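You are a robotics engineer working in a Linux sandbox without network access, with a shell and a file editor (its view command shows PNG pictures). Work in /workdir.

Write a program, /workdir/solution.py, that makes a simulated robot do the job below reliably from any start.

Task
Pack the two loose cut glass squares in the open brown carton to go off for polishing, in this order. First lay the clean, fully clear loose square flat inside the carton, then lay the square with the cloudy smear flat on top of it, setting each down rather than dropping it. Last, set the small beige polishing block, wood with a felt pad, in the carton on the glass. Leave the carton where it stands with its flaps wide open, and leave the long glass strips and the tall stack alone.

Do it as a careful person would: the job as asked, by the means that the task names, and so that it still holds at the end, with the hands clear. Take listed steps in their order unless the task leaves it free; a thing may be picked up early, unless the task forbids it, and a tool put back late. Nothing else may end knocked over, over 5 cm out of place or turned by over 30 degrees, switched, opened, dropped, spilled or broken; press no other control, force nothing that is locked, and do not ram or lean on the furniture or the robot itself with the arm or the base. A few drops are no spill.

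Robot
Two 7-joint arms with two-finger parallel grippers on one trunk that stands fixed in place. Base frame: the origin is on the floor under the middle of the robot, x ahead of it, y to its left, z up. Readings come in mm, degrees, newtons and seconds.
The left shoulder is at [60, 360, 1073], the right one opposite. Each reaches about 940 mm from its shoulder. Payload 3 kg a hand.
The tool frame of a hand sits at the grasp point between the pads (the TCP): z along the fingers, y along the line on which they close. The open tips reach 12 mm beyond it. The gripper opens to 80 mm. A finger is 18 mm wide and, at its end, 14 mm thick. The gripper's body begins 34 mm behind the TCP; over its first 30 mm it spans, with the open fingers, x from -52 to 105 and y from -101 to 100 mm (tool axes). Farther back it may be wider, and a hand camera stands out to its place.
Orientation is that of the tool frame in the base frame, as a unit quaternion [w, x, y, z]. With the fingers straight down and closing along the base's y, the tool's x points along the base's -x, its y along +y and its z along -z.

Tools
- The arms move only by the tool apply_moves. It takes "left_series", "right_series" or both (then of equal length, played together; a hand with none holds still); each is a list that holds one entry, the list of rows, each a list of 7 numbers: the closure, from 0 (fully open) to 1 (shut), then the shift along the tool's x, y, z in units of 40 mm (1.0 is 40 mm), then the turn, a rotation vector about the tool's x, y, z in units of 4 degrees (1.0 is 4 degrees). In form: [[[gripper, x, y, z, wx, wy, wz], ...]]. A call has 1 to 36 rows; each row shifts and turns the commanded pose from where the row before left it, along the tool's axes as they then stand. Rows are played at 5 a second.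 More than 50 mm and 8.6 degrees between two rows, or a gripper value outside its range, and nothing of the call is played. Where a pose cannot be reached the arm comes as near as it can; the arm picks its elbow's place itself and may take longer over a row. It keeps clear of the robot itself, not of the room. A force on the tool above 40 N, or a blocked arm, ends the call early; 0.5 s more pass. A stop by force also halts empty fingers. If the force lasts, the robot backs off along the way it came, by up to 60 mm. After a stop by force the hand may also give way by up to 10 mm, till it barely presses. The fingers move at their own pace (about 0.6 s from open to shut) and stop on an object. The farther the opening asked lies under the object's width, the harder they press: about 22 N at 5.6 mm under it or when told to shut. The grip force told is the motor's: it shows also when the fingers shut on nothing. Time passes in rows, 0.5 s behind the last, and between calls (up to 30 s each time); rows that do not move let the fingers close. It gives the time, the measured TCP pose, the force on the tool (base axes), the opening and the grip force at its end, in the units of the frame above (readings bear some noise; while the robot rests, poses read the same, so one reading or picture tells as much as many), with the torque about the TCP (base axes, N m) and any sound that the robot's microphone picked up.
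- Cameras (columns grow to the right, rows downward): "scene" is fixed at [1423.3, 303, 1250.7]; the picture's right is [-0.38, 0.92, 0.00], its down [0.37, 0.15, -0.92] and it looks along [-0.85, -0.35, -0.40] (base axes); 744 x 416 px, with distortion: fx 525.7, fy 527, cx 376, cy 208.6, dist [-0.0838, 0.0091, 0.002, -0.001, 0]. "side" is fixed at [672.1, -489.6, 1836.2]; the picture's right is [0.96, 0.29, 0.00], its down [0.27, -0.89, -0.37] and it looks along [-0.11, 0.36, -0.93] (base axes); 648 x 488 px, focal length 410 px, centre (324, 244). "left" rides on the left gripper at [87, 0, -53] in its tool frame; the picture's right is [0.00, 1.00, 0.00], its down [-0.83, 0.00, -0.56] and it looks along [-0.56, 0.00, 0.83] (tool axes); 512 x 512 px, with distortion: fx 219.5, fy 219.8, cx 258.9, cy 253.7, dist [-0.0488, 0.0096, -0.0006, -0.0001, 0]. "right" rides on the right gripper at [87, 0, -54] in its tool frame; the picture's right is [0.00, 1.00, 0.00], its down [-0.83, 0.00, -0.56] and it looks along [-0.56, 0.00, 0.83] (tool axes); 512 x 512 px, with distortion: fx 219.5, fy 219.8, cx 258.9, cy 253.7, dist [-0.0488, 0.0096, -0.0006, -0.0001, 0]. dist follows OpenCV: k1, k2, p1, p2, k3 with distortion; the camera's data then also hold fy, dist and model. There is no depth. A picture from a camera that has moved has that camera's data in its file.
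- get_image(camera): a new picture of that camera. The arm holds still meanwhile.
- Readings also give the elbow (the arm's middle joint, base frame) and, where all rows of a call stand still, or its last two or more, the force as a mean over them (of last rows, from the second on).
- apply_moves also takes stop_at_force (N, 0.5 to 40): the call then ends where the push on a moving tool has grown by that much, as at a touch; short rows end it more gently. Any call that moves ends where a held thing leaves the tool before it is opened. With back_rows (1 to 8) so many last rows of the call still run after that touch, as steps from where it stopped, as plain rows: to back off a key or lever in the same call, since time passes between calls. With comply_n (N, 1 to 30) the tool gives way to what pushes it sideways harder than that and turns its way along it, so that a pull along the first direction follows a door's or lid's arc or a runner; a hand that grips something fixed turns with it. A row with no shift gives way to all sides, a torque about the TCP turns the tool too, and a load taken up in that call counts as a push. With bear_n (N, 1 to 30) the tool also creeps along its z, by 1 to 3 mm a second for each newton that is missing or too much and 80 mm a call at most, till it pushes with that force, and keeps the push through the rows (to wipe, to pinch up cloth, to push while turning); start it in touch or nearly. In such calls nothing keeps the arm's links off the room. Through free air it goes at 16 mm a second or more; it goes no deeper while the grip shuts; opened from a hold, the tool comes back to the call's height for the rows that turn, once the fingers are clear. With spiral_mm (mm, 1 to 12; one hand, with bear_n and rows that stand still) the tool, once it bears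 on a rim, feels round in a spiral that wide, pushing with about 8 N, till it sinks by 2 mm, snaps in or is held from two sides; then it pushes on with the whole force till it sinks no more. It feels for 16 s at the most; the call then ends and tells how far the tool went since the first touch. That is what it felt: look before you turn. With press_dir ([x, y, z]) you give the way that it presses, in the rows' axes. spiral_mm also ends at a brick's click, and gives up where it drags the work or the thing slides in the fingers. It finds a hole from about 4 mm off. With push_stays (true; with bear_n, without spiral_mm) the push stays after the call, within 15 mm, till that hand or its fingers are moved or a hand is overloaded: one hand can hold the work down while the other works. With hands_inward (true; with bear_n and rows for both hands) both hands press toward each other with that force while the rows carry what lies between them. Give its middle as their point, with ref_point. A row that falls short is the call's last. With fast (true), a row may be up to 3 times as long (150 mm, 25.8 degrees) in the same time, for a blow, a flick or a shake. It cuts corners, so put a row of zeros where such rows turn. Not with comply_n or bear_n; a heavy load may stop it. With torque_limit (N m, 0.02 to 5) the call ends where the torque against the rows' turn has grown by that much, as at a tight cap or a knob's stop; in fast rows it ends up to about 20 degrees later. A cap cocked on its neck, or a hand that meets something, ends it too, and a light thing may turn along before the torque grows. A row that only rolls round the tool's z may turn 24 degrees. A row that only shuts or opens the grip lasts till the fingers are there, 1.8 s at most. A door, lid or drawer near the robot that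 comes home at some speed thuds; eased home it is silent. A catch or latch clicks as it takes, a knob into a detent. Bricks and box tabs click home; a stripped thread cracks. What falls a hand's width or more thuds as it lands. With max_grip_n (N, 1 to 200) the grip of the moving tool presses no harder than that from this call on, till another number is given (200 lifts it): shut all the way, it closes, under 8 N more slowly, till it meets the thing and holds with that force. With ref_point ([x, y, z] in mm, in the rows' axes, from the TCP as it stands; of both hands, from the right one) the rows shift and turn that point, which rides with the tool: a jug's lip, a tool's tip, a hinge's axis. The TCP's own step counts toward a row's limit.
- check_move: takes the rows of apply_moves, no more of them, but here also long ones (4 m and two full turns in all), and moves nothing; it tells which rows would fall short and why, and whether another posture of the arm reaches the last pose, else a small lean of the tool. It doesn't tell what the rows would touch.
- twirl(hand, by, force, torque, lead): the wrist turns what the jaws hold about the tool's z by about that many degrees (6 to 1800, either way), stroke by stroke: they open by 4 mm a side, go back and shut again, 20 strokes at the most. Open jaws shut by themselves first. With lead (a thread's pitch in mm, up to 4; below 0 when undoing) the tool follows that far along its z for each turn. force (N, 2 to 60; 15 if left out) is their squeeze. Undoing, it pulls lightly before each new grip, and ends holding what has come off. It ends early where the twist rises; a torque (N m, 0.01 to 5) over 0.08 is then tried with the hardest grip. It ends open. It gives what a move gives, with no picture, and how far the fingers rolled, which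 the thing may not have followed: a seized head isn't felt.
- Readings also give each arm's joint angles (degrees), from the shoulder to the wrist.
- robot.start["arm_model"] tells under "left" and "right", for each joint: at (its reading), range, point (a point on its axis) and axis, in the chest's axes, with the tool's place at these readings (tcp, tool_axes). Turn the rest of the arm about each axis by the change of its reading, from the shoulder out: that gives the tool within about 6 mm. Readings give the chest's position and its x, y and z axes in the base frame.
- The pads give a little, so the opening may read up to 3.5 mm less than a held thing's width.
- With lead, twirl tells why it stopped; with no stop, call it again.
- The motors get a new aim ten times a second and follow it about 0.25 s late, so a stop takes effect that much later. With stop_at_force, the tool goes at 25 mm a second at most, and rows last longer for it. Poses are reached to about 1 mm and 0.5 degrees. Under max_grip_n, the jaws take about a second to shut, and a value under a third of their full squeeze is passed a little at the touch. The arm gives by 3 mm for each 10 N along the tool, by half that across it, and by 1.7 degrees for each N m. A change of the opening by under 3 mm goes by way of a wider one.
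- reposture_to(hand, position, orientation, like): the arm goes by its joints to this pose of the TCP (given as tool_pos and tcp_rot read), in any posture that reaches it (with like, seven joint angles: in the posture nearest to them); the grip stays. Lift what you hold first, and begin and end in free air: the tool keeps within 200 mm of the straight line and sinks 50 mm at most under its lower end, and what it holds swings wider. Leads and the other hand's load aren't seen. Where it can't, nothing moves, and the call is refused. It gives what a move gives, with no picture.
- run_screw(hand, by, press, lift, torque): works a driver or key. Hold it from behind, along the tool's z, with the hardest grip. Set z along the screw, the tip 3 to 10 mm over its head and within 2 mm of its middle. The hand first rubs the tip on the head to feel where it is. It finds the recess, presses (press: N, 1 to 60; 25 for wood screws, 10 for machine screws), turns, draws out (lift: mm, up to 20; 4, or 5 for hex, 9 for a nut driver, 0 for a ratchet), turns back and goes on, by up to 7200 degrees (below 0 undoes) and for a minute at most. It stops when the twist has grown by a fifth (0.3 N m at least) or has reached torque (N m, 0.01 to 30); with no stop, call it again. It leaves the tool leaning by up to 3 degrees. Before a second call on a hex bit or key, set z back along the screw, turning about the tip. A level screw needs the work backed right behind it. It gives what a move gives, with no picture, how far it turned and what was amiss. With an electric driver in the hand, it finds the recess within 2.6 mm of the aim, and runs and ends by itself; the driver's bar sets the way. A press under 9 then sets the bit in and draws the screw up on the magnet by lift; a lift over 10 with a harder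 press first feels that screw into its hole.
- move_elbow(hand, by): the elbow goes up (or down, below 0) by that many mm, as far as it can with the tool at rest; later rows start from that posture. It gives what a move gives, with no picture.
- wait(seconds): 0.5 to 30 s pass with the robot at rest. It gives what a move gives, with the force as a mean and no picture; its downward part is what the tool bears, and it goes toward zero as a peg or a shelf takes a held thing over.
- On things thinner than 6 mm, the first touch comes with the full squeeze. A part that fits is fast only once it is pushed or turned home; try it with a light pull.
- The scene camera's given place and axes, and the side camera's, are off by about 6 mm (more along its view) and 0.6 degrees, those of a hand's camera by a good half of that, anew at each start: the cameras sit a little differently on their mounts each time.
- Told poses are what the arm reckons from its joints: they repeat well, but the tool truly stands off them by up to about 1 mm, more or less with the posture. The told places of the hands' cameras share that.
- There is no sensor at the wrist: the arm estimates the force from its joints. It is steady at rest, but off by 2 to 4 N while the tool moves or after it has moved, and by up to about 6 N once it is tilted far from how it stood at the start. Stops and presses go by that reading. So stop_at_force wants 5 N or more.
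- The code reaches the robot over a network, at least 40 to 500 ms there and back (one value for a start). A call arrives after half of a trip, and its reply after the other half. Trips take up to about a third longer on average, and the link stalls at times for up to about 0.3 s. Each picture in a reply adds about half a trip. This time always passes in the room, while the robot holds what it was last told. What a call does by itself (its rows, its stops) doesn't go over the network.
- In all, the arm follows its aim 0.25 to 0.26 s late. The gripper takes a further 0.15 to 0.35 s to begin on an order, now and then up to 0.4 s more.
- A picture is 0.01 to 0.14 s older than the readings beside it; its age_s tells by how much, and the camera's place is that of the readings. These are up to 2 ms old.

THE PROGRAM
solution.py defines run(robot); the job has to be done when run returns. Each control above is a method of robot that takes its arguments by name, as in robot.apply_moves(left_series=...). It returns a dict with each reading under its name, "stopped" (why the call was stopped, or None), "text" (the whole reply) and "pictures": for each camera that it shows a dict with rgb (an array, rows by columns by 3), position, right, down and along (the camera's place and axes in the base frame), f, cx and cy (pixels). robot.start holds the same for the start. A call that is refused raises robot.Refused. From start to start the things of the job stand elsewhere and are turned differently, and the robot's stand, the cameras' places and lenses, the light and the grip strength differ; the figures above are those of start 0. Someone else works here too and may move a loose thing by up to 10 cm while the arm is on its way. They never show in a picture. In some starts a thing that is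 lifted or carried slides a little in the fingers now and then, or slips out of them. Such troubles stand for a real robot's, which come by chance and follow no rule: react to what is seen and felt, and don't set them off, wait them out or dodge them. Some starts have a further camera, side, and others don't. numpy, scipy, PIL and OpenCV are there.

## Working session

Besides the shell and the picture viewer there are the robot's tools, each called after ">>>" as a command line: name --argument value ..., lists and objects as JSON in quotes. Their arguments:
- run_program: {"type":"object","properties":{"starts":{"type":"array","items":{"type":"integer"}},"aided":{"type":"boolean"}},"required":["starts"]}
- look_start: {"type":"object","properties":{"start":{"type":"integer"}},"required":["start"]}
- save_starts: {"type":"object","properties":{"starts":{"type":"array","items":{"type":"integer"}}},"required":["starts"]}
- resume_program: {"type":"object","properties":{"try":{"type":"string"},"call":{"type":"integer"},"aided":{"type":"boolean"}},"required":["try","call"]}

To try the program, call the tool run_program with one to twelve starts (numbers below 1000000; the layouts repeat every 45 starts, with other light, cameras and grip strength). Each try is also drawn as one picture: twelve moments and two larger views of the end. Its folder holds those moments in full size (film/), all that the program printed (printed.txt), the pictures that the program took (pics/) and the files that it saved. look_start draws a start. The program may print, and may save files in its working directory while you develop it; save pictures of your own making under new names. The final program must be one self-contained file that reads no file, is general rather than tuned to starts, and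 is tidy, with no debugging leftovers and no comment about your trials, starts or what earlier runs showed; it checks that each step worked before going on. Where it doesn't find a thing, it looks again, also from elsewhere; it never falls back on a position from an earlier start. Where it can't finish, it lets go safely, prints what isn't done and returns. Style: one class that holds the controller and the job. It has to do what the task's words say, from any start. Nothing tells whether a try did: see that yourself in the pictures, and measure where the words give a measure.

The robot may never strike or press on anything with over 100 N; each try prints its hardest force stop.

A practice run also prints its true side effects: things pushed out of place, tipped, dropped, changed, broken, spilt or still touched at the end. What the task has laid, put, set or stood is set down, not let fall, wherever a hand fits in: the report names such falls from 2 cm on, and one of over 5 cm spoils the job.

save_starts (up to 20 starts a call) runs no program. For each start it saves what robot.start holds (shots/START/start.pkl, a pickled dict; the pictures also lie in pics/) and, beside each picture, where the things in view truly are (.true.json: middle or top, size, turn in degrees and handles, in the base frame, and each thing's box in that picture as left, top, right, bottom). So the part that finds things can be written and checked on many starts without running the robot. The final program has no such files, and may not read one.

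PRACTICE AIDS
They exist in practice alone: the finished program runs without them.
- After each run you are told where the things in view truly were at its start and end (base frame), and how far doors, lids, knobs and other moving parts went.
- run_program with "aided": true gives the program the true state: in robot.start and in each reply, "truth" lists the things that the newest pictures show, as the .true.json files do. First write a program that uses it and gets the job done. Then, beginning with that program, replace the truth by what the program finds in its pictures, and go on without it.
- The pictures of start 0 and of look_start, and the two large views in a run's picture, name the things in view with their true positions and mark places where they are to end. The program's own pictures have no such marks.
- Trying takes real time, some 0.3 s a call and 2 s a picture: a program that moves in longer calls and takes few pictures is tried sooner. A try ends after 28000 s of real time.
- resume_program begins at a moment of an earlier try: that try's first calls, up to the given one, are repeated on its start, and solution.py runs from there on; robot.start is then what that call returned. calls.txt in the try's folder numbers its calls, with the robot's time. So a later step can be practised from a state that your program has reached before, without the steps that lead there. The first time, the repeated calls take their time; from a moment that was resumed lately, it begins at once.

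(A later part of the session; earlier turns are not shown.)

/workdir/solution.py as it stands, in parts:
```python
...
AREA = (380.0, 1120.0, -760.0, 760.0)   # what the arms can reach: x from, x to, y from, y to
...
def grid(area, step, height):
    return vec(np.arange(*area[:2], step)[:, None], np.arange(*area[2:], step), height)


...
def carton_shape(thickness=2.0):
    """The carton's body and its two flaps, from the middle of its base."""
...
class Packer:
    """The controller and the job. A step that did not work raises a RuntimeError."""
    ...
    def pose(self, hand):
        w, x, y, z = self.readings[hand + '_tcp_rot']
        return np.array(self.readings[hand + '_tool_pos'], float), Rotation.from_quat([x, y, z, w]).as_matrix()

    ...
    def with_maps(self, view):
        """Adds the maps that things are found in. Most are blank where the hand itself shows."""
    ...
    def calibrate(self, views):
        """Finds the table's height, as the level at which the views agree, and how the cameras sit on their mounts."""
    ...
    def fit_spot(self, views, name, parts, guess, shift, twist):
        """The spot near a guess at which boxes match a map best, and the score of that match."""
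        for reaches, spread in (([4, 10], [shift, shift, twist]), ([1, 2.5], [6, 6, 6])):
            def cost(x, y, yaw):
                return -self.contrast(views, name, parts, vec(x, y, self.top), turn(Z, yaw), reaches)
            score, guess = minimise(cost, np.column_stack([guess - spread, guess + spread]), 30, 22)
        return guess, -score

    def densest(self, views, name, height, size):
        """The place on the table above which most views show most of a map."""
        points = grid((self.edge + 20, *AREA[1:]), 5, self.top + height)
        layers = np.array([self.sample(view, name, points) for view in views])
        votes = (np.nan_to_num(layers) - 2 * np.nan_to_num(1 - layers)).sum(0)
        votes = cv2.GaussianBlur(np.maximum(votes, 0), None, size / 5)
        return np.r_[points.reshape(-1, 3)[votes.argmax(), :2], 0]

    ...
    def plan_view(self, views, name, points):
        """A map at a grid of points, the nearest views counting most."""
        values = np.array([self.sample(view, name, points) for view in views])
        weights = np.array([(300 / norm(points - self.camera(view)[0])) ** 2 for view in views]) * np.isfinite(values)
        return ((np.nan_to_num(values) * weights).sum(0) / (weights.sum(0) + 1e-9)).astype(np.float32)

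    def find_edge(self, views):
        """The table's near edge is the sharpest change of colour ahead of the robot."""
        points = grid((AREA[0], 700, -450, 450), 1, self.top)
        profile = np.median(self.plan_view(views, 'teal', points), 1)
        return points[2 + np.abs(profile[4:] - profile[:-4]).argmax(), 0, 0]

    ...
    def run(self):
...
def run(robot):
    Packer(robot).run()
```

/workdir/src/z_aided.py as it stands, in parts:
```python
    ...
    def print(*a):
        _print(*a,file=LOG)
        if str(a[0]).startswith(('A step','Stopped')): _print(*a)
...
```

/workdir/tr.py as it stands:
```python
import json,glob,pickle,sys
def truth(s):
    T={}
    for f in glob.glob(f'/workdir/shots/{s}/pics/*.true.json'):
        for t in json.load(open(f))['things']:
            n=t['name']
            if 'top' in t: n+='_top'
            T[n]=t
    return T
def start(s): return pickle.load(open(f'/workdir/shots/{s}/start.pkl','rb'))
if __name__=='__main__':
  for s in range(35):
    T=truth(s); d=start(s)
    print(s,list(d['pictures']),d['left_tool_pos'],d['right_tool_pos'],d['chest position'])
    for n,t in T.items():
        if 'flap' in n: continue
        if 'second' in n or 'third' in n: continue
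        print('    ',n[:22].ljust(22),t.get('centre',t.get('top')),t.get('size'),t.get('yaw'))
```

View /workdir/v/a.png

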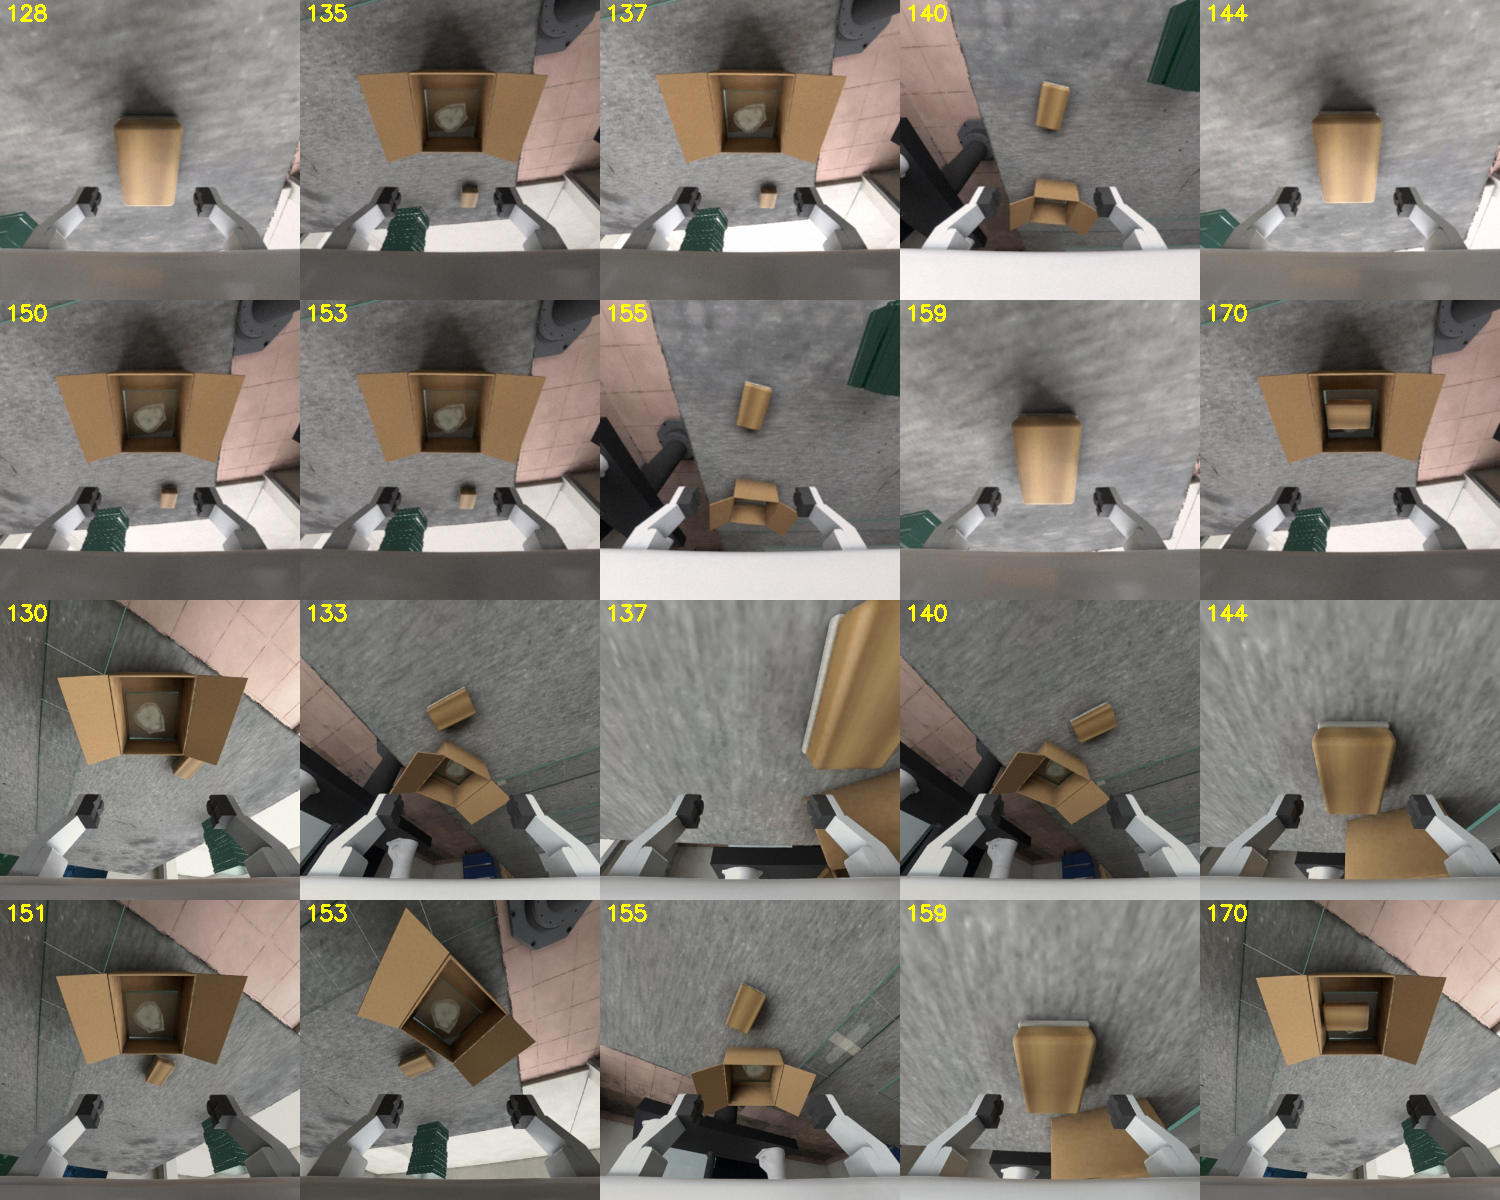

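>>> run_program --starts '[35,36,37,38,39,40,41,42,43,44]'

```text
start 35: the program ran to its end; ended at 269 s after 119 calls; force stops 0; side effects: none; picture: runs/034_start35/film.png
truly, at the start (base frame, mm): single glass square middle [559.0, -258.0, 802.0], turned -165.0 degrees; small carton top [908.0, 218.0, 804.0], turned 43.0 degrees; smeared glass square middle [640.0, -444.0, 802.0], turned -28.0 degrees; felt polishing block middle [716.0, 388.0, 815.0], turned 15.0 degrees; first square of the single glass strip middle [552.0, 3.0, 802.0], turned -91.0 degrees; second square of the single glass strip middle [661.0, 1.0, 802.0], turned -91.0 degrees; carton back flap middle [843.0, 289.0, 886.0], turned to 150.0 degrees (shut 0.0, open 150.0)
truly, at the end (base frame, mm): single glass square middle [919.0, 230.0, 806.0], turned -137.0 degrees; small carton top [909.0, 218.0, 804.0], turned 43.0 degrees; smeared glass square middle [917.0, 231.0, 811.0], turned 43.0 degrees; felt polishing block middle [901.0, 215.0, 829.0], turned 153.0 degrees; first square of the single glass strip middle [552.0, 3.0, 802.0], turned -91.0 degrees; second square of the single glass strip middle [661.0, 1.0, 802.0], turned -91.0 degrees; carton back flap middle [843.0, 289.0, 886.0], turned to 150.0 degrees (shut 0.0, open 150.0); first square of the right glass strip middle [807.0, -558.0, 802.0], turned -90.0 degrees; first square of the middle glass strip middle [806.0, -448.0, 802.0], turned -90.0 degrees; third square of the single glass strip middle [770.0, -1.0, 802.0], turned -91.0 degrees
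truly, parts that move: carton back flap turns from 0 (shut) to 150 (open) degrees: 150 at the start, 150 to 150 on the way, 150 at the end; carton front flap turns from 0 (shut) to 150 (open) degrees: 150 at the start, 150 to 150 on the way, 150 at the end

start 36: the program ran to its end; ended at 401 s after 146 calls; force stops 0; side effects: none; picture: runs/034_start36/film.png
truly, at the start (base frame, mm): single glass square middle [571.0, -110.0, 802.0], turned 78.0 degrees; small carton top [878.0, 441.0, 804.0], turned -97.0 degrees; smeared glass square middle [623.0, -307.0, 802.0], turned -177.0 degrees; felt polishing block middle [704.0, 493.0, 815.0], turned -28.0 degrees; second square of the single glass strip middle [611.0, 51.0, 802.0], turned -91.0 degrees; first square of the left glass strip middle [756.0, -288.0, 802.0], turned -90.0 degrees; third square of the single glass strip middle [720.0, 49.0, 802.0], turned -91.0 degrees; first square of the single glass strip middle [503.0, 53.0, 802.0], turned -91.0 degrees; carton front flap middle [783.0, 453.0, 886.0], turned to 150.0 degrees (shut 0.0, open 150.0); fourth square of the single glass strip middle [829.0, 48.0, 802.0], turned -91.0 degrees; second square of the left glass strip middle [865.0, -288.0, 802.0], turned -90.0 degrees; first square of the middle glass strip middle [756.0, -398.0, 802.0], turned -90.0 degrees
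truly, at the end (base frame, mm): single glass square middle [876.0, 458.0, 806.0], turned 173.0 degrees; small carton top [878.0, 442.0, 804.0], turned -97.0 degrees; smeared glass square middle [878.0, 457.0, 811.0], turned -97.0 degrees; felt polishing block middle [878.0, 452.0, 829.0], turned -162.0 degrees; first square of the single glass strip middle [503.0, 53.0, 802.0], turned -91.0 degrees; second square of the single glass strip middle [611.0, 51.0, 802.0], turned -91.0 degrees; first square of the right glass strip middle [757.0, -508.0, 802.0], turned -90.0 degrees; third square of the single glass strip middle [720.0, 49.0, 802.0], turned -91.0 degrees; first square of the middle glass strip middle [756.0, -398.0, 802.0], turned -90.0 degrees; first square of the short glass strip middle [774.0, -651.0, 802.0], turned -91.0 degrees; carton front flap middle [783.0, 454.0, 886.0], turned to 150.0 degrees (shut 0.0, open 150.0)
truly, parts that move: carton front flap turns from 0 (shut) to 150 (open) degrees: 150 at the start, 150 to 150 on the way, 150 at the end; carton back flap turns from 0 (shut) to 150 (open) degrees: 150 at the start, 150 to 150 on the way, 150 at the end
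A step failed: the left arm was stopped in row 14 (left hand): the held thing left the tool; the commanded pose is now the measured one.

start 37: the program ran to its end; ended at 315 s after 128 calls; force stops 0; side effects: none; picture: runs/034_start37/film.png
truly, at the start (base frame, mm): single glass square middle [645.0, -154.0, 802.0], turned 143.0 degrees; small carton top [747.0, 308.0, 804.0], turned 82.0 degrees; smeared glass square middle [611.0, -573.0, 802.0], turned 52.0 degrees; felt polishing block middle [771.0, 540.0, 815.0], turned 158.0 degrees; carton back flap middle [652.0, 322.0, 886.0], turned to 150.0 degrees (shut 0.0, open 150.0); small carton middle [747.0, 308.0, 835.0], turned 82.0 degrees; carton front flap middle [842.0, 294.0, 886.0], turned to 150.0 degrees (shut 0.0, open 150.0); first square of the single glass strip middle [552.0, 3.0, 802.0], turned -91.0 degrees; second square of the single glass strip middle [661.0, 1.0, 802.0], turned -91.0 degrees; third square of the single glass strip middle [770.0, -1.0, 802.0], turned -91.0 degrees
truly, at the end (base frame, mm): single glass square middle [750.0, 324.0, 806.0], turned -98.0 degrees; small carton top [747.0, 309.0, 804.0], turned 82.0 degrees; smeared glass square middle [749.0, 323.0, 811.0], turned 172.0 degrees; felt polishing block middle [753.0, 318.0, 829.0], turned 147.0 degrees; carton back flap middle [652.0, 322.0, 886.0], turned to 150.0 degrees (shut 0.0, open 150.0); first square of the single glass strip middle [552.0, 3.0, 802.0], turned -91.0 degrees; small carton middle [747.0, 309.0, 835.0], turned 82.0 degrees; second square of the single glass strip middle [661.0, 1.0, 802.0], turned -91.0 degrees; carton front flap middle [843.0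, 295.0, 886.0], turned to 150.0 degrees (shut 0.0, open 150.0); first square of the right glass strip middle [807.0, -558.0, 802.0], turned -90.0 degrees; first square of the middle glass strip middle [806.0, -448.0, 802.0], turned -90.0 degrees; third square of the single glass strip middle [770.0, -1.0, 802.0], turned -91.0 degrees
truly, parts that move: carton back flap turns from 0 (shut) to 150 (open) degrees: 150 at the start, 150 to 150 on the way, 150 at the end; carton front flap turns from 0 (shut) to 150 (open) degrees: 150 at the start, 150 to 150 on the way, 150 at the end

start 38: the program ran to its end; ended at 270 s after 116 calls; force stops 0; side effects: none; picture: runs/034_start38/film.png
truly, at the start (base frame, mm): single glass square middle [691.0, -90.0, 802.0], turned -12.0 degrees; small carton top [973.0, 361.0, 804.0], turned 32.0 degrees; smeared glass square middle [600.0, -270.0, 802.0], turned 2.0 degrees; felt polishing block middle [837.0, 557.0, 815.0], turned 36.0 degrees; second square of the single glass strip middle [661.0, 51.0, 802.0], turned -91.0 degrees; first square of the single glass strip middle [553.0, 53.0, 802.0], turned -91.0 degrees; third square of the single glass strip middle [770.0, 49.0, 802.0], turned -91.0 degrees; first square of the left glass strip middle [806.0, -288.0, 802.0], turned -90.0 degrees
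truly, at the end (base frame, mm): single glass square middle [983.0, 370.0, 806.0], turned 29.0 degrees; small carton top [974.0, 360.0, 804.0], turned 31.0 degrees; smeared glass square middle [982.0, 371.0, 811.0], turned 28.0 degrees; felt polishing block middle [970.0, 355.0, 829.0], turned -21.0 degrees; first square of the single glass strip middle [553.0, 53.0, 802.0], turned -91.0 degrees; second square of the single glass strip middle [661.0, 51.0, 802.0], turned -91.0 degrees; first square of the right glass strip middle [807.0, -508.0, 802.0], turned -90.0 degrees; third square of the single glass strip middle [770.0, 49.0, 802.0], turned -91.0 degrees; first square of the middle glass strip middle [806.0, -398.0, 802.0], turned -90.0 degrees
truly, parts that move: carton front flap turns from 0 (shut) to 150 (open) degrees: 150 at the start, 150 to 150 on the way, 150 at the end; carton back flap turns from 0 (shut) to 150 (open) degrees: 150 at the start, 150 to 150 on the way, 150 at the end
A step failed: the left hand fell short of [927. 376. 865.].

start 39: the program ran to its end; ended at 283 s after 120 calls; force stops 0; side effects: none; picture: runs/034_start39/film.png
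truly, at the start (base frame, mm): single glass square middle [633.0, -218.0, 802.0], turned 137.0 degrees; small carton top [925.0, 114.0, 804.0], turned 72.0 degrees; smeared glass square middle [619.0, -515.0, 802.0], turned 95.0 degrees; felt polishing block middle [614.0, 380.0, 815.0], turned 63.0 degrees; first square of the single glass strip middle [552.0, -47.0, 802.0], turned -91.0 degrees; carton back flap middle [833.0, 144.0, 886.0], turned to 150.0 degrees (shut 0.0, open 150.0); second square of the single glass strip middle [661.0, -49.0, 802.0], turned -91.0 degrees; third square of the single glass strip middle [770.0, -51.0, 802.0], turned -91.0 degrees
truly, at the end (base frame, mm): single glass square middle [931.0, 130.0, 806.0], turned 162.0 degrees; small carton top [926.0, 116.0, 804.0], turned 72.0 degrees; smeared glass square middle [933.0, 130.0, 811.0], turned 162.0 degrees; felt polishing block middle [912.0, 111.0, 829.0], turned 162.0 degrees; first square of the single glass strip middle [552.0, -47.0, 802.0], turned -91.0 degrees; carton back flap middle [834.0, 147.0, 886.0], turned to 150.0 degrees (shut 0.0, open 150.0); second square of the single glass strip middle [661.0, -49.0, 802.0], turned -91.0 degrees; first square of the middle glass strip middle [806.0, -498.0, 802.0], turned -90.0 degrees; first square of the right glass strip middle [807.0, -608.0, 802.0], turned -90.0 degrees; first square of the left glass strip middle [806.0, -388.0, 802.0], turned -90.0 degrees
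truly, parts that move: carton back flap turns from 0 (shut) to 150 (open) degrees: 150 at the start, 150 to 150 on the way, 150 at the end; carton front flap turns from 0 (shut) to 150 (open) degrees: 150 at the start, 150 to 150 on the way, 150 at the end

start 40: the program ran to its end; ended at 311 s after 128 calls; force stops 0; side effects: none; picture: runs/034_start40/film.png
truly, at the start (base frame, mm): single glass square middle [569.0, -211.0, 802.0], turned -127.0 degrees; small carton top [603.0, 160.0, 804.0], turned -96.0 degrees; smeared glass square middle [631.0, -465.0, 802.0], turned -175.0 degrees; felt polishing block middle [791.0, 314.0, 815.0], turned 25.0 degrees; carton back flap middle [699.0, 150.0, 886.0], turned to 150.0 degrees (shut 0.0, open 150.0); carton front flap middle [507.0, 169.0, 886.0], turned to 150.0 degrees (shut 0.0, open 150.0); small carton middle [603.0, 160.0, 835.0], turned -96.0 degrees; second square of the single glass strip middle [611.0, 1.0, 802.0], turned -91.0 degrees; third square of the single glass strip middle [720.0, -1.0, 802.0], turned -91.0 degrees; first square of the single glass strip middle [502.0, 3.0, 802.0], turned -91.0 degrees; fourth square of the single glass strip middle [829.0, -2.0, 802.0], turned -91.0 degrees; first square of the left glass strip middle [756.0, -338.0, 802.0], turned -90.0 degrees
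truly, at the end (base frame, mm): single glass square middle [608.0, 177.0, 806.0], turned -6.0 degrees; small carton top [603.0, 162.0, 804.0], turned -96.0 degrees; smeared glass square middle [606.0, 177.0, 811.0], turned -96.0 degrees; felt polishing block middle [607.0, 171.0, 829.0], turned -33.0 degrees; carton front flap middle [507.0, 172.0, 886.0], turned to 150.0 degrees (shut 0.0, open 150.0); small carton middle [603.0, 162.0, 835.0], turned -96.0 degrees; carton back flap middle [699.0, 152.0, 886.0], turned to 150.0 degrees (shut 0.0, open 150.0); first square of the single glass strip middle [502.0, 3.0, 802.0], turned -91.0 degrees; second square of the single glass strip middle [611.0, 1.0, 802.0], turned -91.0 degrees; first square of the right glass strip middle [757.0, -558.0, 802.0], turned -90.0 degrees; first square of the middle glass strip middle [756.0, -448.0, 802.0], turned -90.0 degrees; third square of the single glass strip middle [720.0, -1.0, 802.0], turned -91.0 degrees; first square of the left glass strip middle [756.0, -338.0, 802.0], turned -90.0 degrees; first square of the short glass strip middle [774.0, -701.0, 802.0], turned -91.0 degrees
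truly, parts that move: carton back flap turns from 0 (shut) to 150 (open) degrees: 150 at the start, 150 to 150 on the way, 150 at the end; carton front flap turns from 0 (shut) to 150 (open) degrees: 150 at the start, 150 to 150 on the way, 150 at the end

start 41: the program ran to its end; ended at 43 s after 20 calls; force stops 0; side effects: none; picture: runs/034_start41/film.png
truly, at the start (base frame, mm): single glass square middle [725.0, -116.0, 802.0], turned -20.0 degrees; small carton top [611.0, 380.0, 804.0], turned 66.0 degrees; smeared glass square middle [606.0, -393.0, 802.0], turned -76.0 degrees; felt polishing block middle [825.0, 460.0, 815.0], turned 99.0 degrees; carton back flap middle [523.0, 420.0, 886.0], turned to 150.0 degrees (shut 0.0, open 150.0); carton front flap middle [699.0, 340.0, 886.0], turned to 150.0 degrees (shut 0.0, open 150.0); small carton middle [611.0, 380.0, 835.0], turned 66.0 degrees; first square of the single glass strip middle [552.0, 53.0, 802.0], turned -91.0 degrees; second square of the single glass strip middle [661.0, 51.0, 802.0], turned -91.0 degrees; third square of the single glass strip middle [770.0, 49.0, 802.0], turned -91.0 degrees; first square of the left glass strip middle [806.0, -288.0, 802.0], turned -90.0 degrees
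truly, at the end (base frame, mm): single glass square middle [725.0, -116.0, 802.0], turned -20.0 degrees; small carton top [611.0, 380.0, 804.0], turned 66.0 degrees; smeared glass square middle [606.0, -393.0, 802.0], turned -76.0 degrees; felt polishing block middle [825.0, 460.0, 815.0], turned 99.0 degrees; carton back flap middle [523.0, 420.0, 886.0], turned to 150.0 degrees (shut 0.0, open 150.0); carton front flap middle [699.0, 340.0, 886.0], turned to 150.0 degrees (shut 0.0, open 150.0); first square of the single glass strip middle [552.0, 53.0, 802.0], turned -91.0 degrees; small carton middle [611.0, 380.0, 835.0], turned 66.0 degrees; second square of the single glass strip middle [661.0, 51.0, 802.0], turned -91.0 degrees; first square of the right glass strip middle [807.0, -508.0, 802.0], turned -90.0 degrees; third square of the single glass strip middle [770.0, 49.0, 802.0], turned -91.0 degrees; first square of the middle glass strip middle [806.0, -398.0, 802.0], turned -90.0 degrees
truly, parts that move: carton back flap turns from 0 (shut) to 150 (open) degrees: 150 at the start, 150 to 150 on the way, 150 at the end; carton front flap turns from 0 (shut) to 150 (open) degrees: 150 at the start, 150 to 150 on the way, 150 at the end
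Stopped, as the carton was not found. Not packed: clear square, smeared square, block.

start 42: the program ran to its end; ended at 329 s after 121 calls; force stops 0; side effects: none; picture: runs/034_start42/film.png
truly, at the start (base frame, mm): single glass square middle [653.0, -354.0, 802.0], turned -110.0 degrees; small carton top [873.0, 139.0, 804.0], turned -158.0 degrees; smeared glass square middle [553.0, -559.0, 802.0], turned 2.0 degrees; felt polishing block middle [658.0, 322.0, 815.0], turned 175.0 degrees; first square of the single glass strip middle [552.0, -47.0, 802.0], turned -91.0 degrees; second square of the single glass strip middle [661.0, -49.0, 802.0], turned -91.0 degrees; carton front flap middle [837.0, 228.0, 886.0], turned to 150.0 degrees (shut 0.0, open 150.0); third square of the single glass strip middle [770.0, -51.0, 802.0], turned -91.0 degrees; small carton middle [873.0, 139.0, 835.0], turned -158.0 degrees; carton back flap middle [909.0, 50.0, 886.0], turned to 150.0 degrees (shut 0.0, open 150.0); first square of the left glass strip middle [806.0, -388.0, 802.0], turned -90.0 degrees
truly, at the end (base frame, mm): single glass square middle [888.0, 143.0, 806.0], turned -68.0 degrees; small carton top [874.0, 139.0, 804.0], turned -158.0 degrees; smeared glass square middle [887.0, 144.0, 811.0], turned 22.0 degrees; felt polishing block middle [864.0, 139.0, 829.0], turned -48.0 degrees; first square of the single glass strip middle [552.0, -47.0, 802.0], turned -91.0 degrees; carton front flap middle [837.0, 229.0, 886.0], turned to 150.0 degrees (shut 0.0, open 150.0); second square of the single glass strip middle [661.0, -49.0, 802.0], turned -91.0 degrees; first square of the middle glass strip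 middle [806.0, -498.0, 802.0], turned -90.0 degrees; first square of the right glass strip middle [807.0, -608.0, 802.0], turned -90.0 degrees; first square of the left glass strip middle [806.0, -388.0, 802.0], turned -90.0 degrees
truly, parts that move: carton front flap turns from 0 (shut) to 150 (open) degrees: 150 at the start, 150 to 150 on the way, 150 at the end; carton back flap turns from 0 (shut) to 150 (open) degrees: 150 at the start, 150 to 150 on the way, 150 at the end

start 43: the program ran to its end; ended at 375 s after 147 calls; force stops 0; side effects: none; picture: runs/034_start43/film.png
truly, at the start (base frame, mm): single glass square middle [687.0, -251.0, 802.0], turned -116.0 degrees; small carton top [896.0, 347.0, 804.0], turned 101.0 degrees; smeared glass square middle [626.0, -555.0, 802.0], turned 130.0 degrees; felt polishing block middle [700.0, 368.0, 815.0], turned -10.0 degrees; carton back flap middle [801.0, 329.0, 886.0], turned to 150.0 degrees (shut 0.0, open 150.0); first square of the single glass strip middle [602.0, -47.0, 802.0], turned -91.0 degrees; second square of the single glass strip middle [711.0, -49.0, 802.0], turned -91.0 degrees
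truly, at the end (base frame, mm): single glass square middle [899.0, 329.0, 806.0], turned -169.0 degrees; small carton top [896.0, 345.0, 804.0], turned 101.0 degrees; smeared glass square middle [899.0, 330.0, 811.0], turned 101.0 degrees; felt polishing block middle [887.0, 342.0, 829.0], turned -165.0 degrees; carton back flap middle [802.0, 326.0, 886.0], turned to 150.0 degrees (shut 0.0, open 150.0); first square of the single glass strip middle [602.0, -47.0, 802.0], turned -91.0 degrees; second square of the single glass strip middle [711.0, -49.0, 802.0], turned -91.0 degrees
truly, parts that move: carton back flap turns from 0 (shut) to 150 (open) degrees: 150 at the start, 150 to 150 on the way, 150 at the end; carton front flap turns from 0 (shut) to 150 (open) degrees: 150 at the start, 150 to 150 on the way, 150 at the end
A step failed: the left arm was stopped in row 7 (left hand): the held thing left the tool; the commanded pose is now the measured one.

start 44: the program ran to its end; ended at 290 s after 120 calls; force stops 0; side effects: none; picture: runs/034_start44/film.png
truly, at the start (base frame, mm): single glass square middle [618.0, -161.0, 802.0], turned -140.0 degrees; small carton top [927.0, 197.0, 804.0], turned 118.0 degrees; smeared glass square middle [570.0, -515.0, 802.0], turned -4.0 degrees; felt polishing block middle [668.0, 502.0, 815.0], turned -62.0 degrees; first square of the left glass strip middle [806.0, -338.0, 802.0], turned -90.0 degrees; first square of the single glass strip middle [552.0, 3.0, 802.0], turned -91.0 degrees; second square of the single glass strip middle [661.0, 1.0, 802.0], turned -91.0 degrees; carton back flap middle [842.0, 152.0, 886.0], turned to 150.0 degrees (shut 0.0,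 open 150.0); first square of the middle glass strip middle [806.0, -448.0, 802.0], turned -90.0 degrees; third square of the single glass strip middle [770.0, -1.0, 802.0], turned -91.0 degrees; second square of the left glass strip middle [915.0, -338.0, 802.0], turned -90.0 degrees
truly, at the end (base frame, mm): single glass square middle [936.0, 180.0, 806.0], turned -151.0 degrees; small carton top [928.0, 194.0, 804.0], turned 119.0 degrees; smeared glass square middle [934.0, 180.0, 811.0], turned -61.0 degrees; felt polishing block middle [921.0, 204.0, 829.0], turned -176.0 degrees; first square of the single glass strip middle [552.0, 3.0, 802.0], turned -91.0 degrees; second square of the single glass strip middle [661.0, 1.0, 802.0], turned -91.0 degrees; carton back flap middle [843.0, 148.0, 886.0], turned to 150.0 degrees (shut 0.0, open 150.0); first square of the right glass strip middle [807.0, -558.0, 802.0], turned -90.0 degrees; first square of the middle glass strip middle [806.0, -448.0, 802.0], turned -90.0 degrees
truly, parts that move: carton back flap turns from 0 (shut) to 150 (open) degrees: 150 at the start, 150 to 150 on the way, 150 at the end; carton front flap turns from 0 (shut) to 150 (open) degrees: 150 at the start, 150 to 150 on the way, 150 at the end
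```

```bash
cd /workdir && cp solution.py sol_v034.py && cat runs/034_start41/calls.txt | tr '\n' ';' && ls runs/034_start41/pics | tr '\n' ' ' && python3 - <<'EOF'
import glob,cv2,numpy as np
fs=sorted(glob.glob('/workdir/runs/034_start41/pics/*.png'))
fs=[f for f in fs if not f.split('/')[-1].startswith('000')]
ims=[cv2.putText(cv2.resize(cv2.imread(f),(400,400)),f.split('/')[-1][:-4],(5,20),0,0.7,(0,255,255),2) for f in fs]
while len(ims)%3: ims.append(np.zeros_like(ims[0]))
cv2.imwrite('/workdir/v/a.png',np.vstack([np.hstack(ims[i:i+3]) for i in range(0,len(ims),3)]))
EOF
```

```text
1 2.6 s apply_moves;2 3.1 s get_image;3 6.1 s apply_moves;4 6.6 s get_image;5 9.6 s apply_moves;6 10.1 s get_image;7 13.2 s apply_moves;8 13.7 s get_image;9 16.7 s apply_moves;10 17.2 s get_image;11 20.2 s apply_moves;12 20.8 s get_image;13 28.7 s apply_moves;14 29.2 s get_image;15 32.3 s apply_moves;16 32.8 s get_image;17 35.8 s apply_moves;18 36.3 s get_image;19 39.9 s apply_moves;20 42.7 s apply_moves;000_left.json 000_left.png 000_right.json 000_right.png 000_scene.json 000_scene.png 000_side.json 000_side.png 002_right.json 002_right.png 005_right.json 005_right.png 007_right.json 007_right.png 010_left.json 010_left.png 012_left.json 012_left.png 015_left.json 015_left.png 018_left.json 018_left.png 020_left.json 020_left.png 023_left.json 023_left.png 
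```

View /workdir/v/a.png

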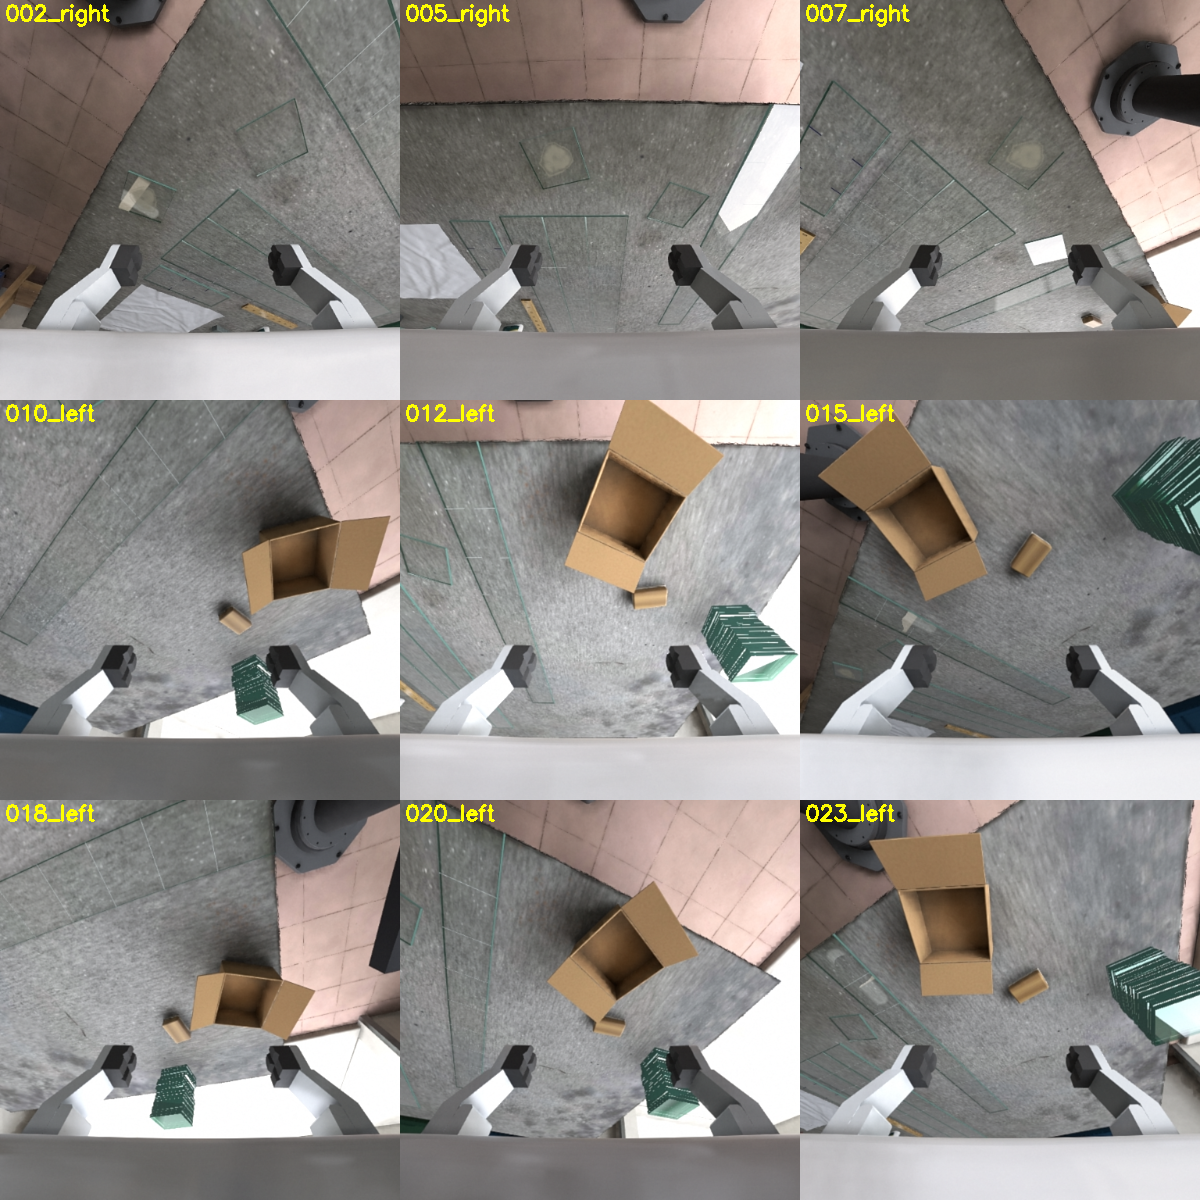

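```bash
cd /workdir && cat runs/034_start41/pics/012_left.json | head -c 900; echo; cat runs/034_start41/pics/000_left.json | head -c 900; echo; ls shots | tr '\n' ' '; cat lib.py | head -50
```

```text
{"position": [560.1, 329.2, 1200.6], "right": [-0.0014, 1.0, 0.0012], "down": [0.8259, 0.0005, 0.5639], "along": [0.5639, 0.0018, -0.8259], "f": 219.5, "cx": 258.9, "cy": 253.7, "fy": 219.8, "dist": [-0.0488, 0.0096, -0.0006, -0.0001, 0], "model": "radial", "age_s": 0.046}
{"position": [492.4, 344.2, 1154.5], "right": [-0.0008, 1.0, -0.0009], "down": [0.8268, 0.0012, 0.5625], "along": [0.5625, -0.0004, -0.8268], "f": 219.5, "cx": 258.9, "cy": 253.7, "fy": 219.8, "dist": [-0.0488, 0.0096, -0.0006, -0.0001, 0], "model": "radial", "age_s": 0.023}
0 1 10 11 12 13 14 15 16 17 18 19 2 20 21 22 23 24 25 26 27 28 29 3 30 31 32 33 34 4 5 6 7 8 9 import numpy as np, cv2
from scipy.spatial.transform import Rotation as Rot
def project(p,P):
    P=np.asarray(P,float); d=P-np.asarray(p['position'])
    z=d@np.asarray(p['along']); zz=np.maximum(z,1e-3)
    x=d@np.asarray(p['right'])/zz; y=d@np.asarray(p['down'])/zz
    k1,k2,p1,p2,k3=p.get('dist',np.zeros(5)); r2=x*x+y*y
    s=1+k1*r2+k2*r2**2+k3*r2**3
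    xd=x*s+2*p1*x*y+p2*(r2+2*x*x); yd=y*s+p1*(r2+2*y*y)+2*p2*x*y
    u=p['f']*xd+p['cx']; v=p.get('fy',p['f'])*yd+p['cy']
    bad=(z<1)|(r2>4)
    return np.stack([np.where(bad,-1e4,u),np.where(bad,-1e4,v)],-1)
def ortho(p,x0,x1,y0,y1,z,res=1.0):
    xs=np.arange(x0,x1,res); ys=np.arange(y0,y1,res)
    X,Y=np.meshgrid(xs,ys,indexing='ij')
    uv=project(p,np.stack([X,Y,np.full_like(X,z)],-1)).astype(np.float32)
    return cv2.remap(p['rgb'],uv[...,0],uv[...,1],cv2.INTER_CUBIC)
def quatR(q): return Rot.from_quat([q[1],q[2],q[3],q[0]]).as_matrix()
```

>>> save_starts --starts '[41]'

```text
shots/41: start.pkl, pics/000_scene.true.json, pics/000_right.true.json, pics/000_left.true.json, pics/000_side.true.json
```

```bash
cd /workdir && cat > rp.py <<'EOF'
"""Replays a run's survey offline."""
import glob,json,pickle,sys,importlib,numpy as np,cv2
import solution as S
class Fake:
    class Refused(Exception): pass
    def __init__(s,start): s.start=start
def load(run):
    n=int(run.split('start')[1])
    st=pickle.load(open(f'shots/{n%45}/start.pkl','rb'))
    P=S.Packer(Fake(st))
    mounts={}
    for h in S.HANDS:
        p=st['pictures'][h]; pos,ax=P.pose(h)
        told=np.column_stack([p['right'],p['down'],p['along']])
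        mounts[h]=((np.array(p['position'])-pos)@ax,ax.T@told)
    views=[]
    for f in sorted(glob.glob(f'runs/{run}/pics/*.png')):
        b=f.split('/')[-1]
        if b.startswith('000'): continue
        h=b[4:-4]; j=json.load(open(f[:-4]+'.json'))
        told=np.column_stack([j['right'],j['down'],j['along']])
        ax=S.Rotation.from_matrix(told@mounts[h][1].T).as_matrix(); pos=np.array(j['position'])-ax@mounts[h][0]
        views.append(dict(j,rgb=cv2.imread(f)[...,::-1].copy(),hand=h,pose=(pos,ax),opening=79.9,name=b))
    P.mount=dict(mounts)
    return P,views
if __name__=='__main__':
    P,raw=load(sys.argv[1])
    views=[P.with_maps(v) for v in raw[:6]]
    before=dict(P.mount)
    P.calibrate(views)
    print('top',P.top,'balance',P.balance)
    for h in S.HANDS: print(h,(P.mount[h][0]-before[h][0]).round(1),np.degrees(S.Rotation.from_matrix(before[h][1].T@P.mount[h][1]).as_rotvec()).round(2))
    views=[P.with_maps(v) for v in raw]
    P.edge=P.find_edge(views[:6]); print('edge',P.edge)
    for vs in (views[3:6],views[6:9]):
        g=P.densest(vs,'brown',70,45); print('guess',g,P.fit_spot(vs,'brown',S.carton_shape(),g,60,90))
    pts=S.grid((S.AREA[0],700,-450,450),1,P.top)
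    pv=P.plan_view(views[:6],'teal',pts); prof=np.median(pv,1); print(prof[::10].round(3))
    cv2.imwrite('v/a.png',np.clip(128+pv*600,0,255).astype(np.uint8))
EOF
python3 rp.py 034_start41
```

```text
top 800.1234286567793 balance {'left': array([1.00609756, 1.        , 1.        ]), 'right': array([0.99150139, 1.        , 1.03703701])}
left [-3.7  1.1 -0.1] [-0.24  0.14 -0.12]
right [-0.8 -2.9 -1.8] [-0.33  0.32 -0.01]
edge 500.0
guess [520. 405.   0.] (array([586.        , 388.64280438,  65.25766279]), np.float32(0.02379825))
guess [520. 405.   0.] (array([586.       , 390.8599193,  63.3650511]), np.float32(0.0077079274))
[-0.104 -0.105 -0.118 -0.122 -0.125 -0.134 -0.136 -0.149 -0.153 -0.158
 -0.162 -0.165 -0.096 -0.014 -0.012 -0.012 -0.011 -0.011 -0.011 -0.011
 -0.012 -0.012 -0.011 -0.011 -0.012 -0.01  -0.01  -0.01  -0.007 -0.002
 -0.005 -0.001]
```

>>> save_starts --starts '[35,36,37,38,39,40,42,43,44]'

```text
shots/35: start.pkl, pics/000_scene.true.json, pics/000_right.true.json, pics/000_left.true.json, pics/000_side.true.json
shots/36: start.pkl, pics/000_scene.true.json, pics/000_right.true.json, pics/000_left.true.json, pics/000_side.true.json
shots/37: start.pkl, pics/000_scene.true.json, pics/000_right.true.json, pics/000_left.true.json, pics/000_side.true.json
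shots/38: start.pkl, pics/000_scene.true.json, pics/000_right.true.json, pics/000_left.true.json, pics/000_side.true.json
shots/39: start.pkl, pics/000_scene.true.json, pics/000_right.true.json, pics/000_left.true.json, pics/000_side.true.json
shots/40: start.pkl, pics/000_scene.true.json, pics/000_right.true.json, pics/000_left.true.json, pics/000_side.true.json
shots/42: start.pkl, pics/000_scene.true.json, pics/000_right.true.json, pics/000_left.true.json, pics/000_side.true.json
shots/43: start.pkl, pics/000_scene.true.json, pics/000_right.true.json, pics/000_left.true.json, pics/000_side.true.json
shots/44: start.pkl, pics/000_scene.true.json, pics/000_right.true.json, pics/000_left.true.json, pics/000_side.true.json
```

```bash
cd /workdir && nproc && ls runs | wc -l && ls runs | sed 's/_start.*//' | uniq -c | tail -n 12 | tr '\n' ';' && head -c 700 shots/41/pics/000_scene.true.json; echo; cat lay.py | head -20; ls runs/030_start73/pics | head -20 | tr '\n' ' '
```

```text
2
129
      1 023;      1 024;      1 025;     10 026;     12 027;      1 028;      1 029;     12 030;      2 031;     12 032;     12 033;     10 034;{"time_s": 0.0, "things": [{"name": "single glass square", "centre": [725.0, -116.0, 802.0], "size": [109.0, 109.0, 5.0], "yaw": -20.0, "tilt": 0, "foot_top_z": [800.0, 805.0], "box": [217, 221, 280, 248]}, {"name": "small carton", "top": [611.0, 380.0, 804.0], "size": [140.0, 124.0], "yaw": 66.0}, {"name": "smeared glass square", "centre": [606.0, -393.0, 802.0], "size": [109.0, 109.0, 5.0], "yaw": -76.0, "tilt": 0, "foot_top_z": [800.0, 805.0], "box": [201, 187, 262, 204]}, {"name": "felt polishing block", "centre": [825.0, 460.0, 815.0], "size": [90.0, 55.0, 30.0], "yaw": 99.0, "tilt": 0, "foot_top_z": [800.0, 830.0], "box": [388, 336, 476, 404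]}, {"name": "carton back flap", "centre": [5
from tr import *
import numpy as np
def layouts():
    out=[]
    for s in range(35):
        T=truth(s); d=start(s)
        c=T.get('small carton') or T.get('small carton_top'); cc=c.get('centre',c.get('top'))
        b=T.get('felt polishing block'); st=T.get('top square of the stack') or T.get('stacked glass square')
        g1=T.get('single glass square'); g2=T.get('smeared glass square'); sp=T.get('first square of the single glass strip')
        out.append(dict(s=s,c=np.array(cc[:2]),cy=c['yaw'],b=None if b is None else np.array(b['centre'][:2]),by=None if b is None else b['yaw'],st=None if st is None else np.array(st['centre'][:2]),
          g1=g1 and np.array(g1['centre'][:2]),g1y=g1 and g1['yaw'],g2=g2 and np.array(g2['centre'][:2]),g2y=g2 and g2['yaw'],sp=sp and np.array(sp['centre'][:2]),side='side' in d['pictures']))
    return out
if __name__=='__main__':
    L=layouts(); pickle.dump(L,open('layouts.pkl','wb'))
    for l in L:
        r=l['c']-[60,360]; az=np.degrees(np.arctan2(r[1],r[0])); rel=(l['cy']-az+90)%180-90
        Rm=np.radians(l['cy']); u=np.array([np.cos(Rm),np.sin(Rm)]); v=np.array([-u[1],u[0]])
        bb=l['b']-l['c']
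        print('%2d c %s d %4.0f az %4.0f rel %4.0f | blk %s d %4.0f rel(%4.0f,%4.0f) yawrel %4.0f | st %s d_c %s d_b %s| g1 %s %s g2 %s %s sp %s'%(l['s'],l['c'],np.linalg.norm(r),az,rel,l['b'],np.linalg.norm(l['b']-[60,360]),bb@u,bb@v,(l['by']-l['cy']+90)%180-90,l['st'],None if l['st'] is None else int(np.linalg.norm(l['st']-l['c'])),None if l['st'] is None else int(np.linalg.norm(l['st']-l['b'])),l['g1'],l['g1y'],l['g2'],l['g2y'],l['sp']))
000_left.json 000_left.png 000_right.json 000_right.png 000_scene.json 000_scene.png 000_side.json 000_side.png 002_right.json 002_right.png 004_right.json 004_right.png 007_right.json 007_right.png 009_left.json 009_left.png 011_left.json 011_left.png 014_left.json 014_left.png 
```

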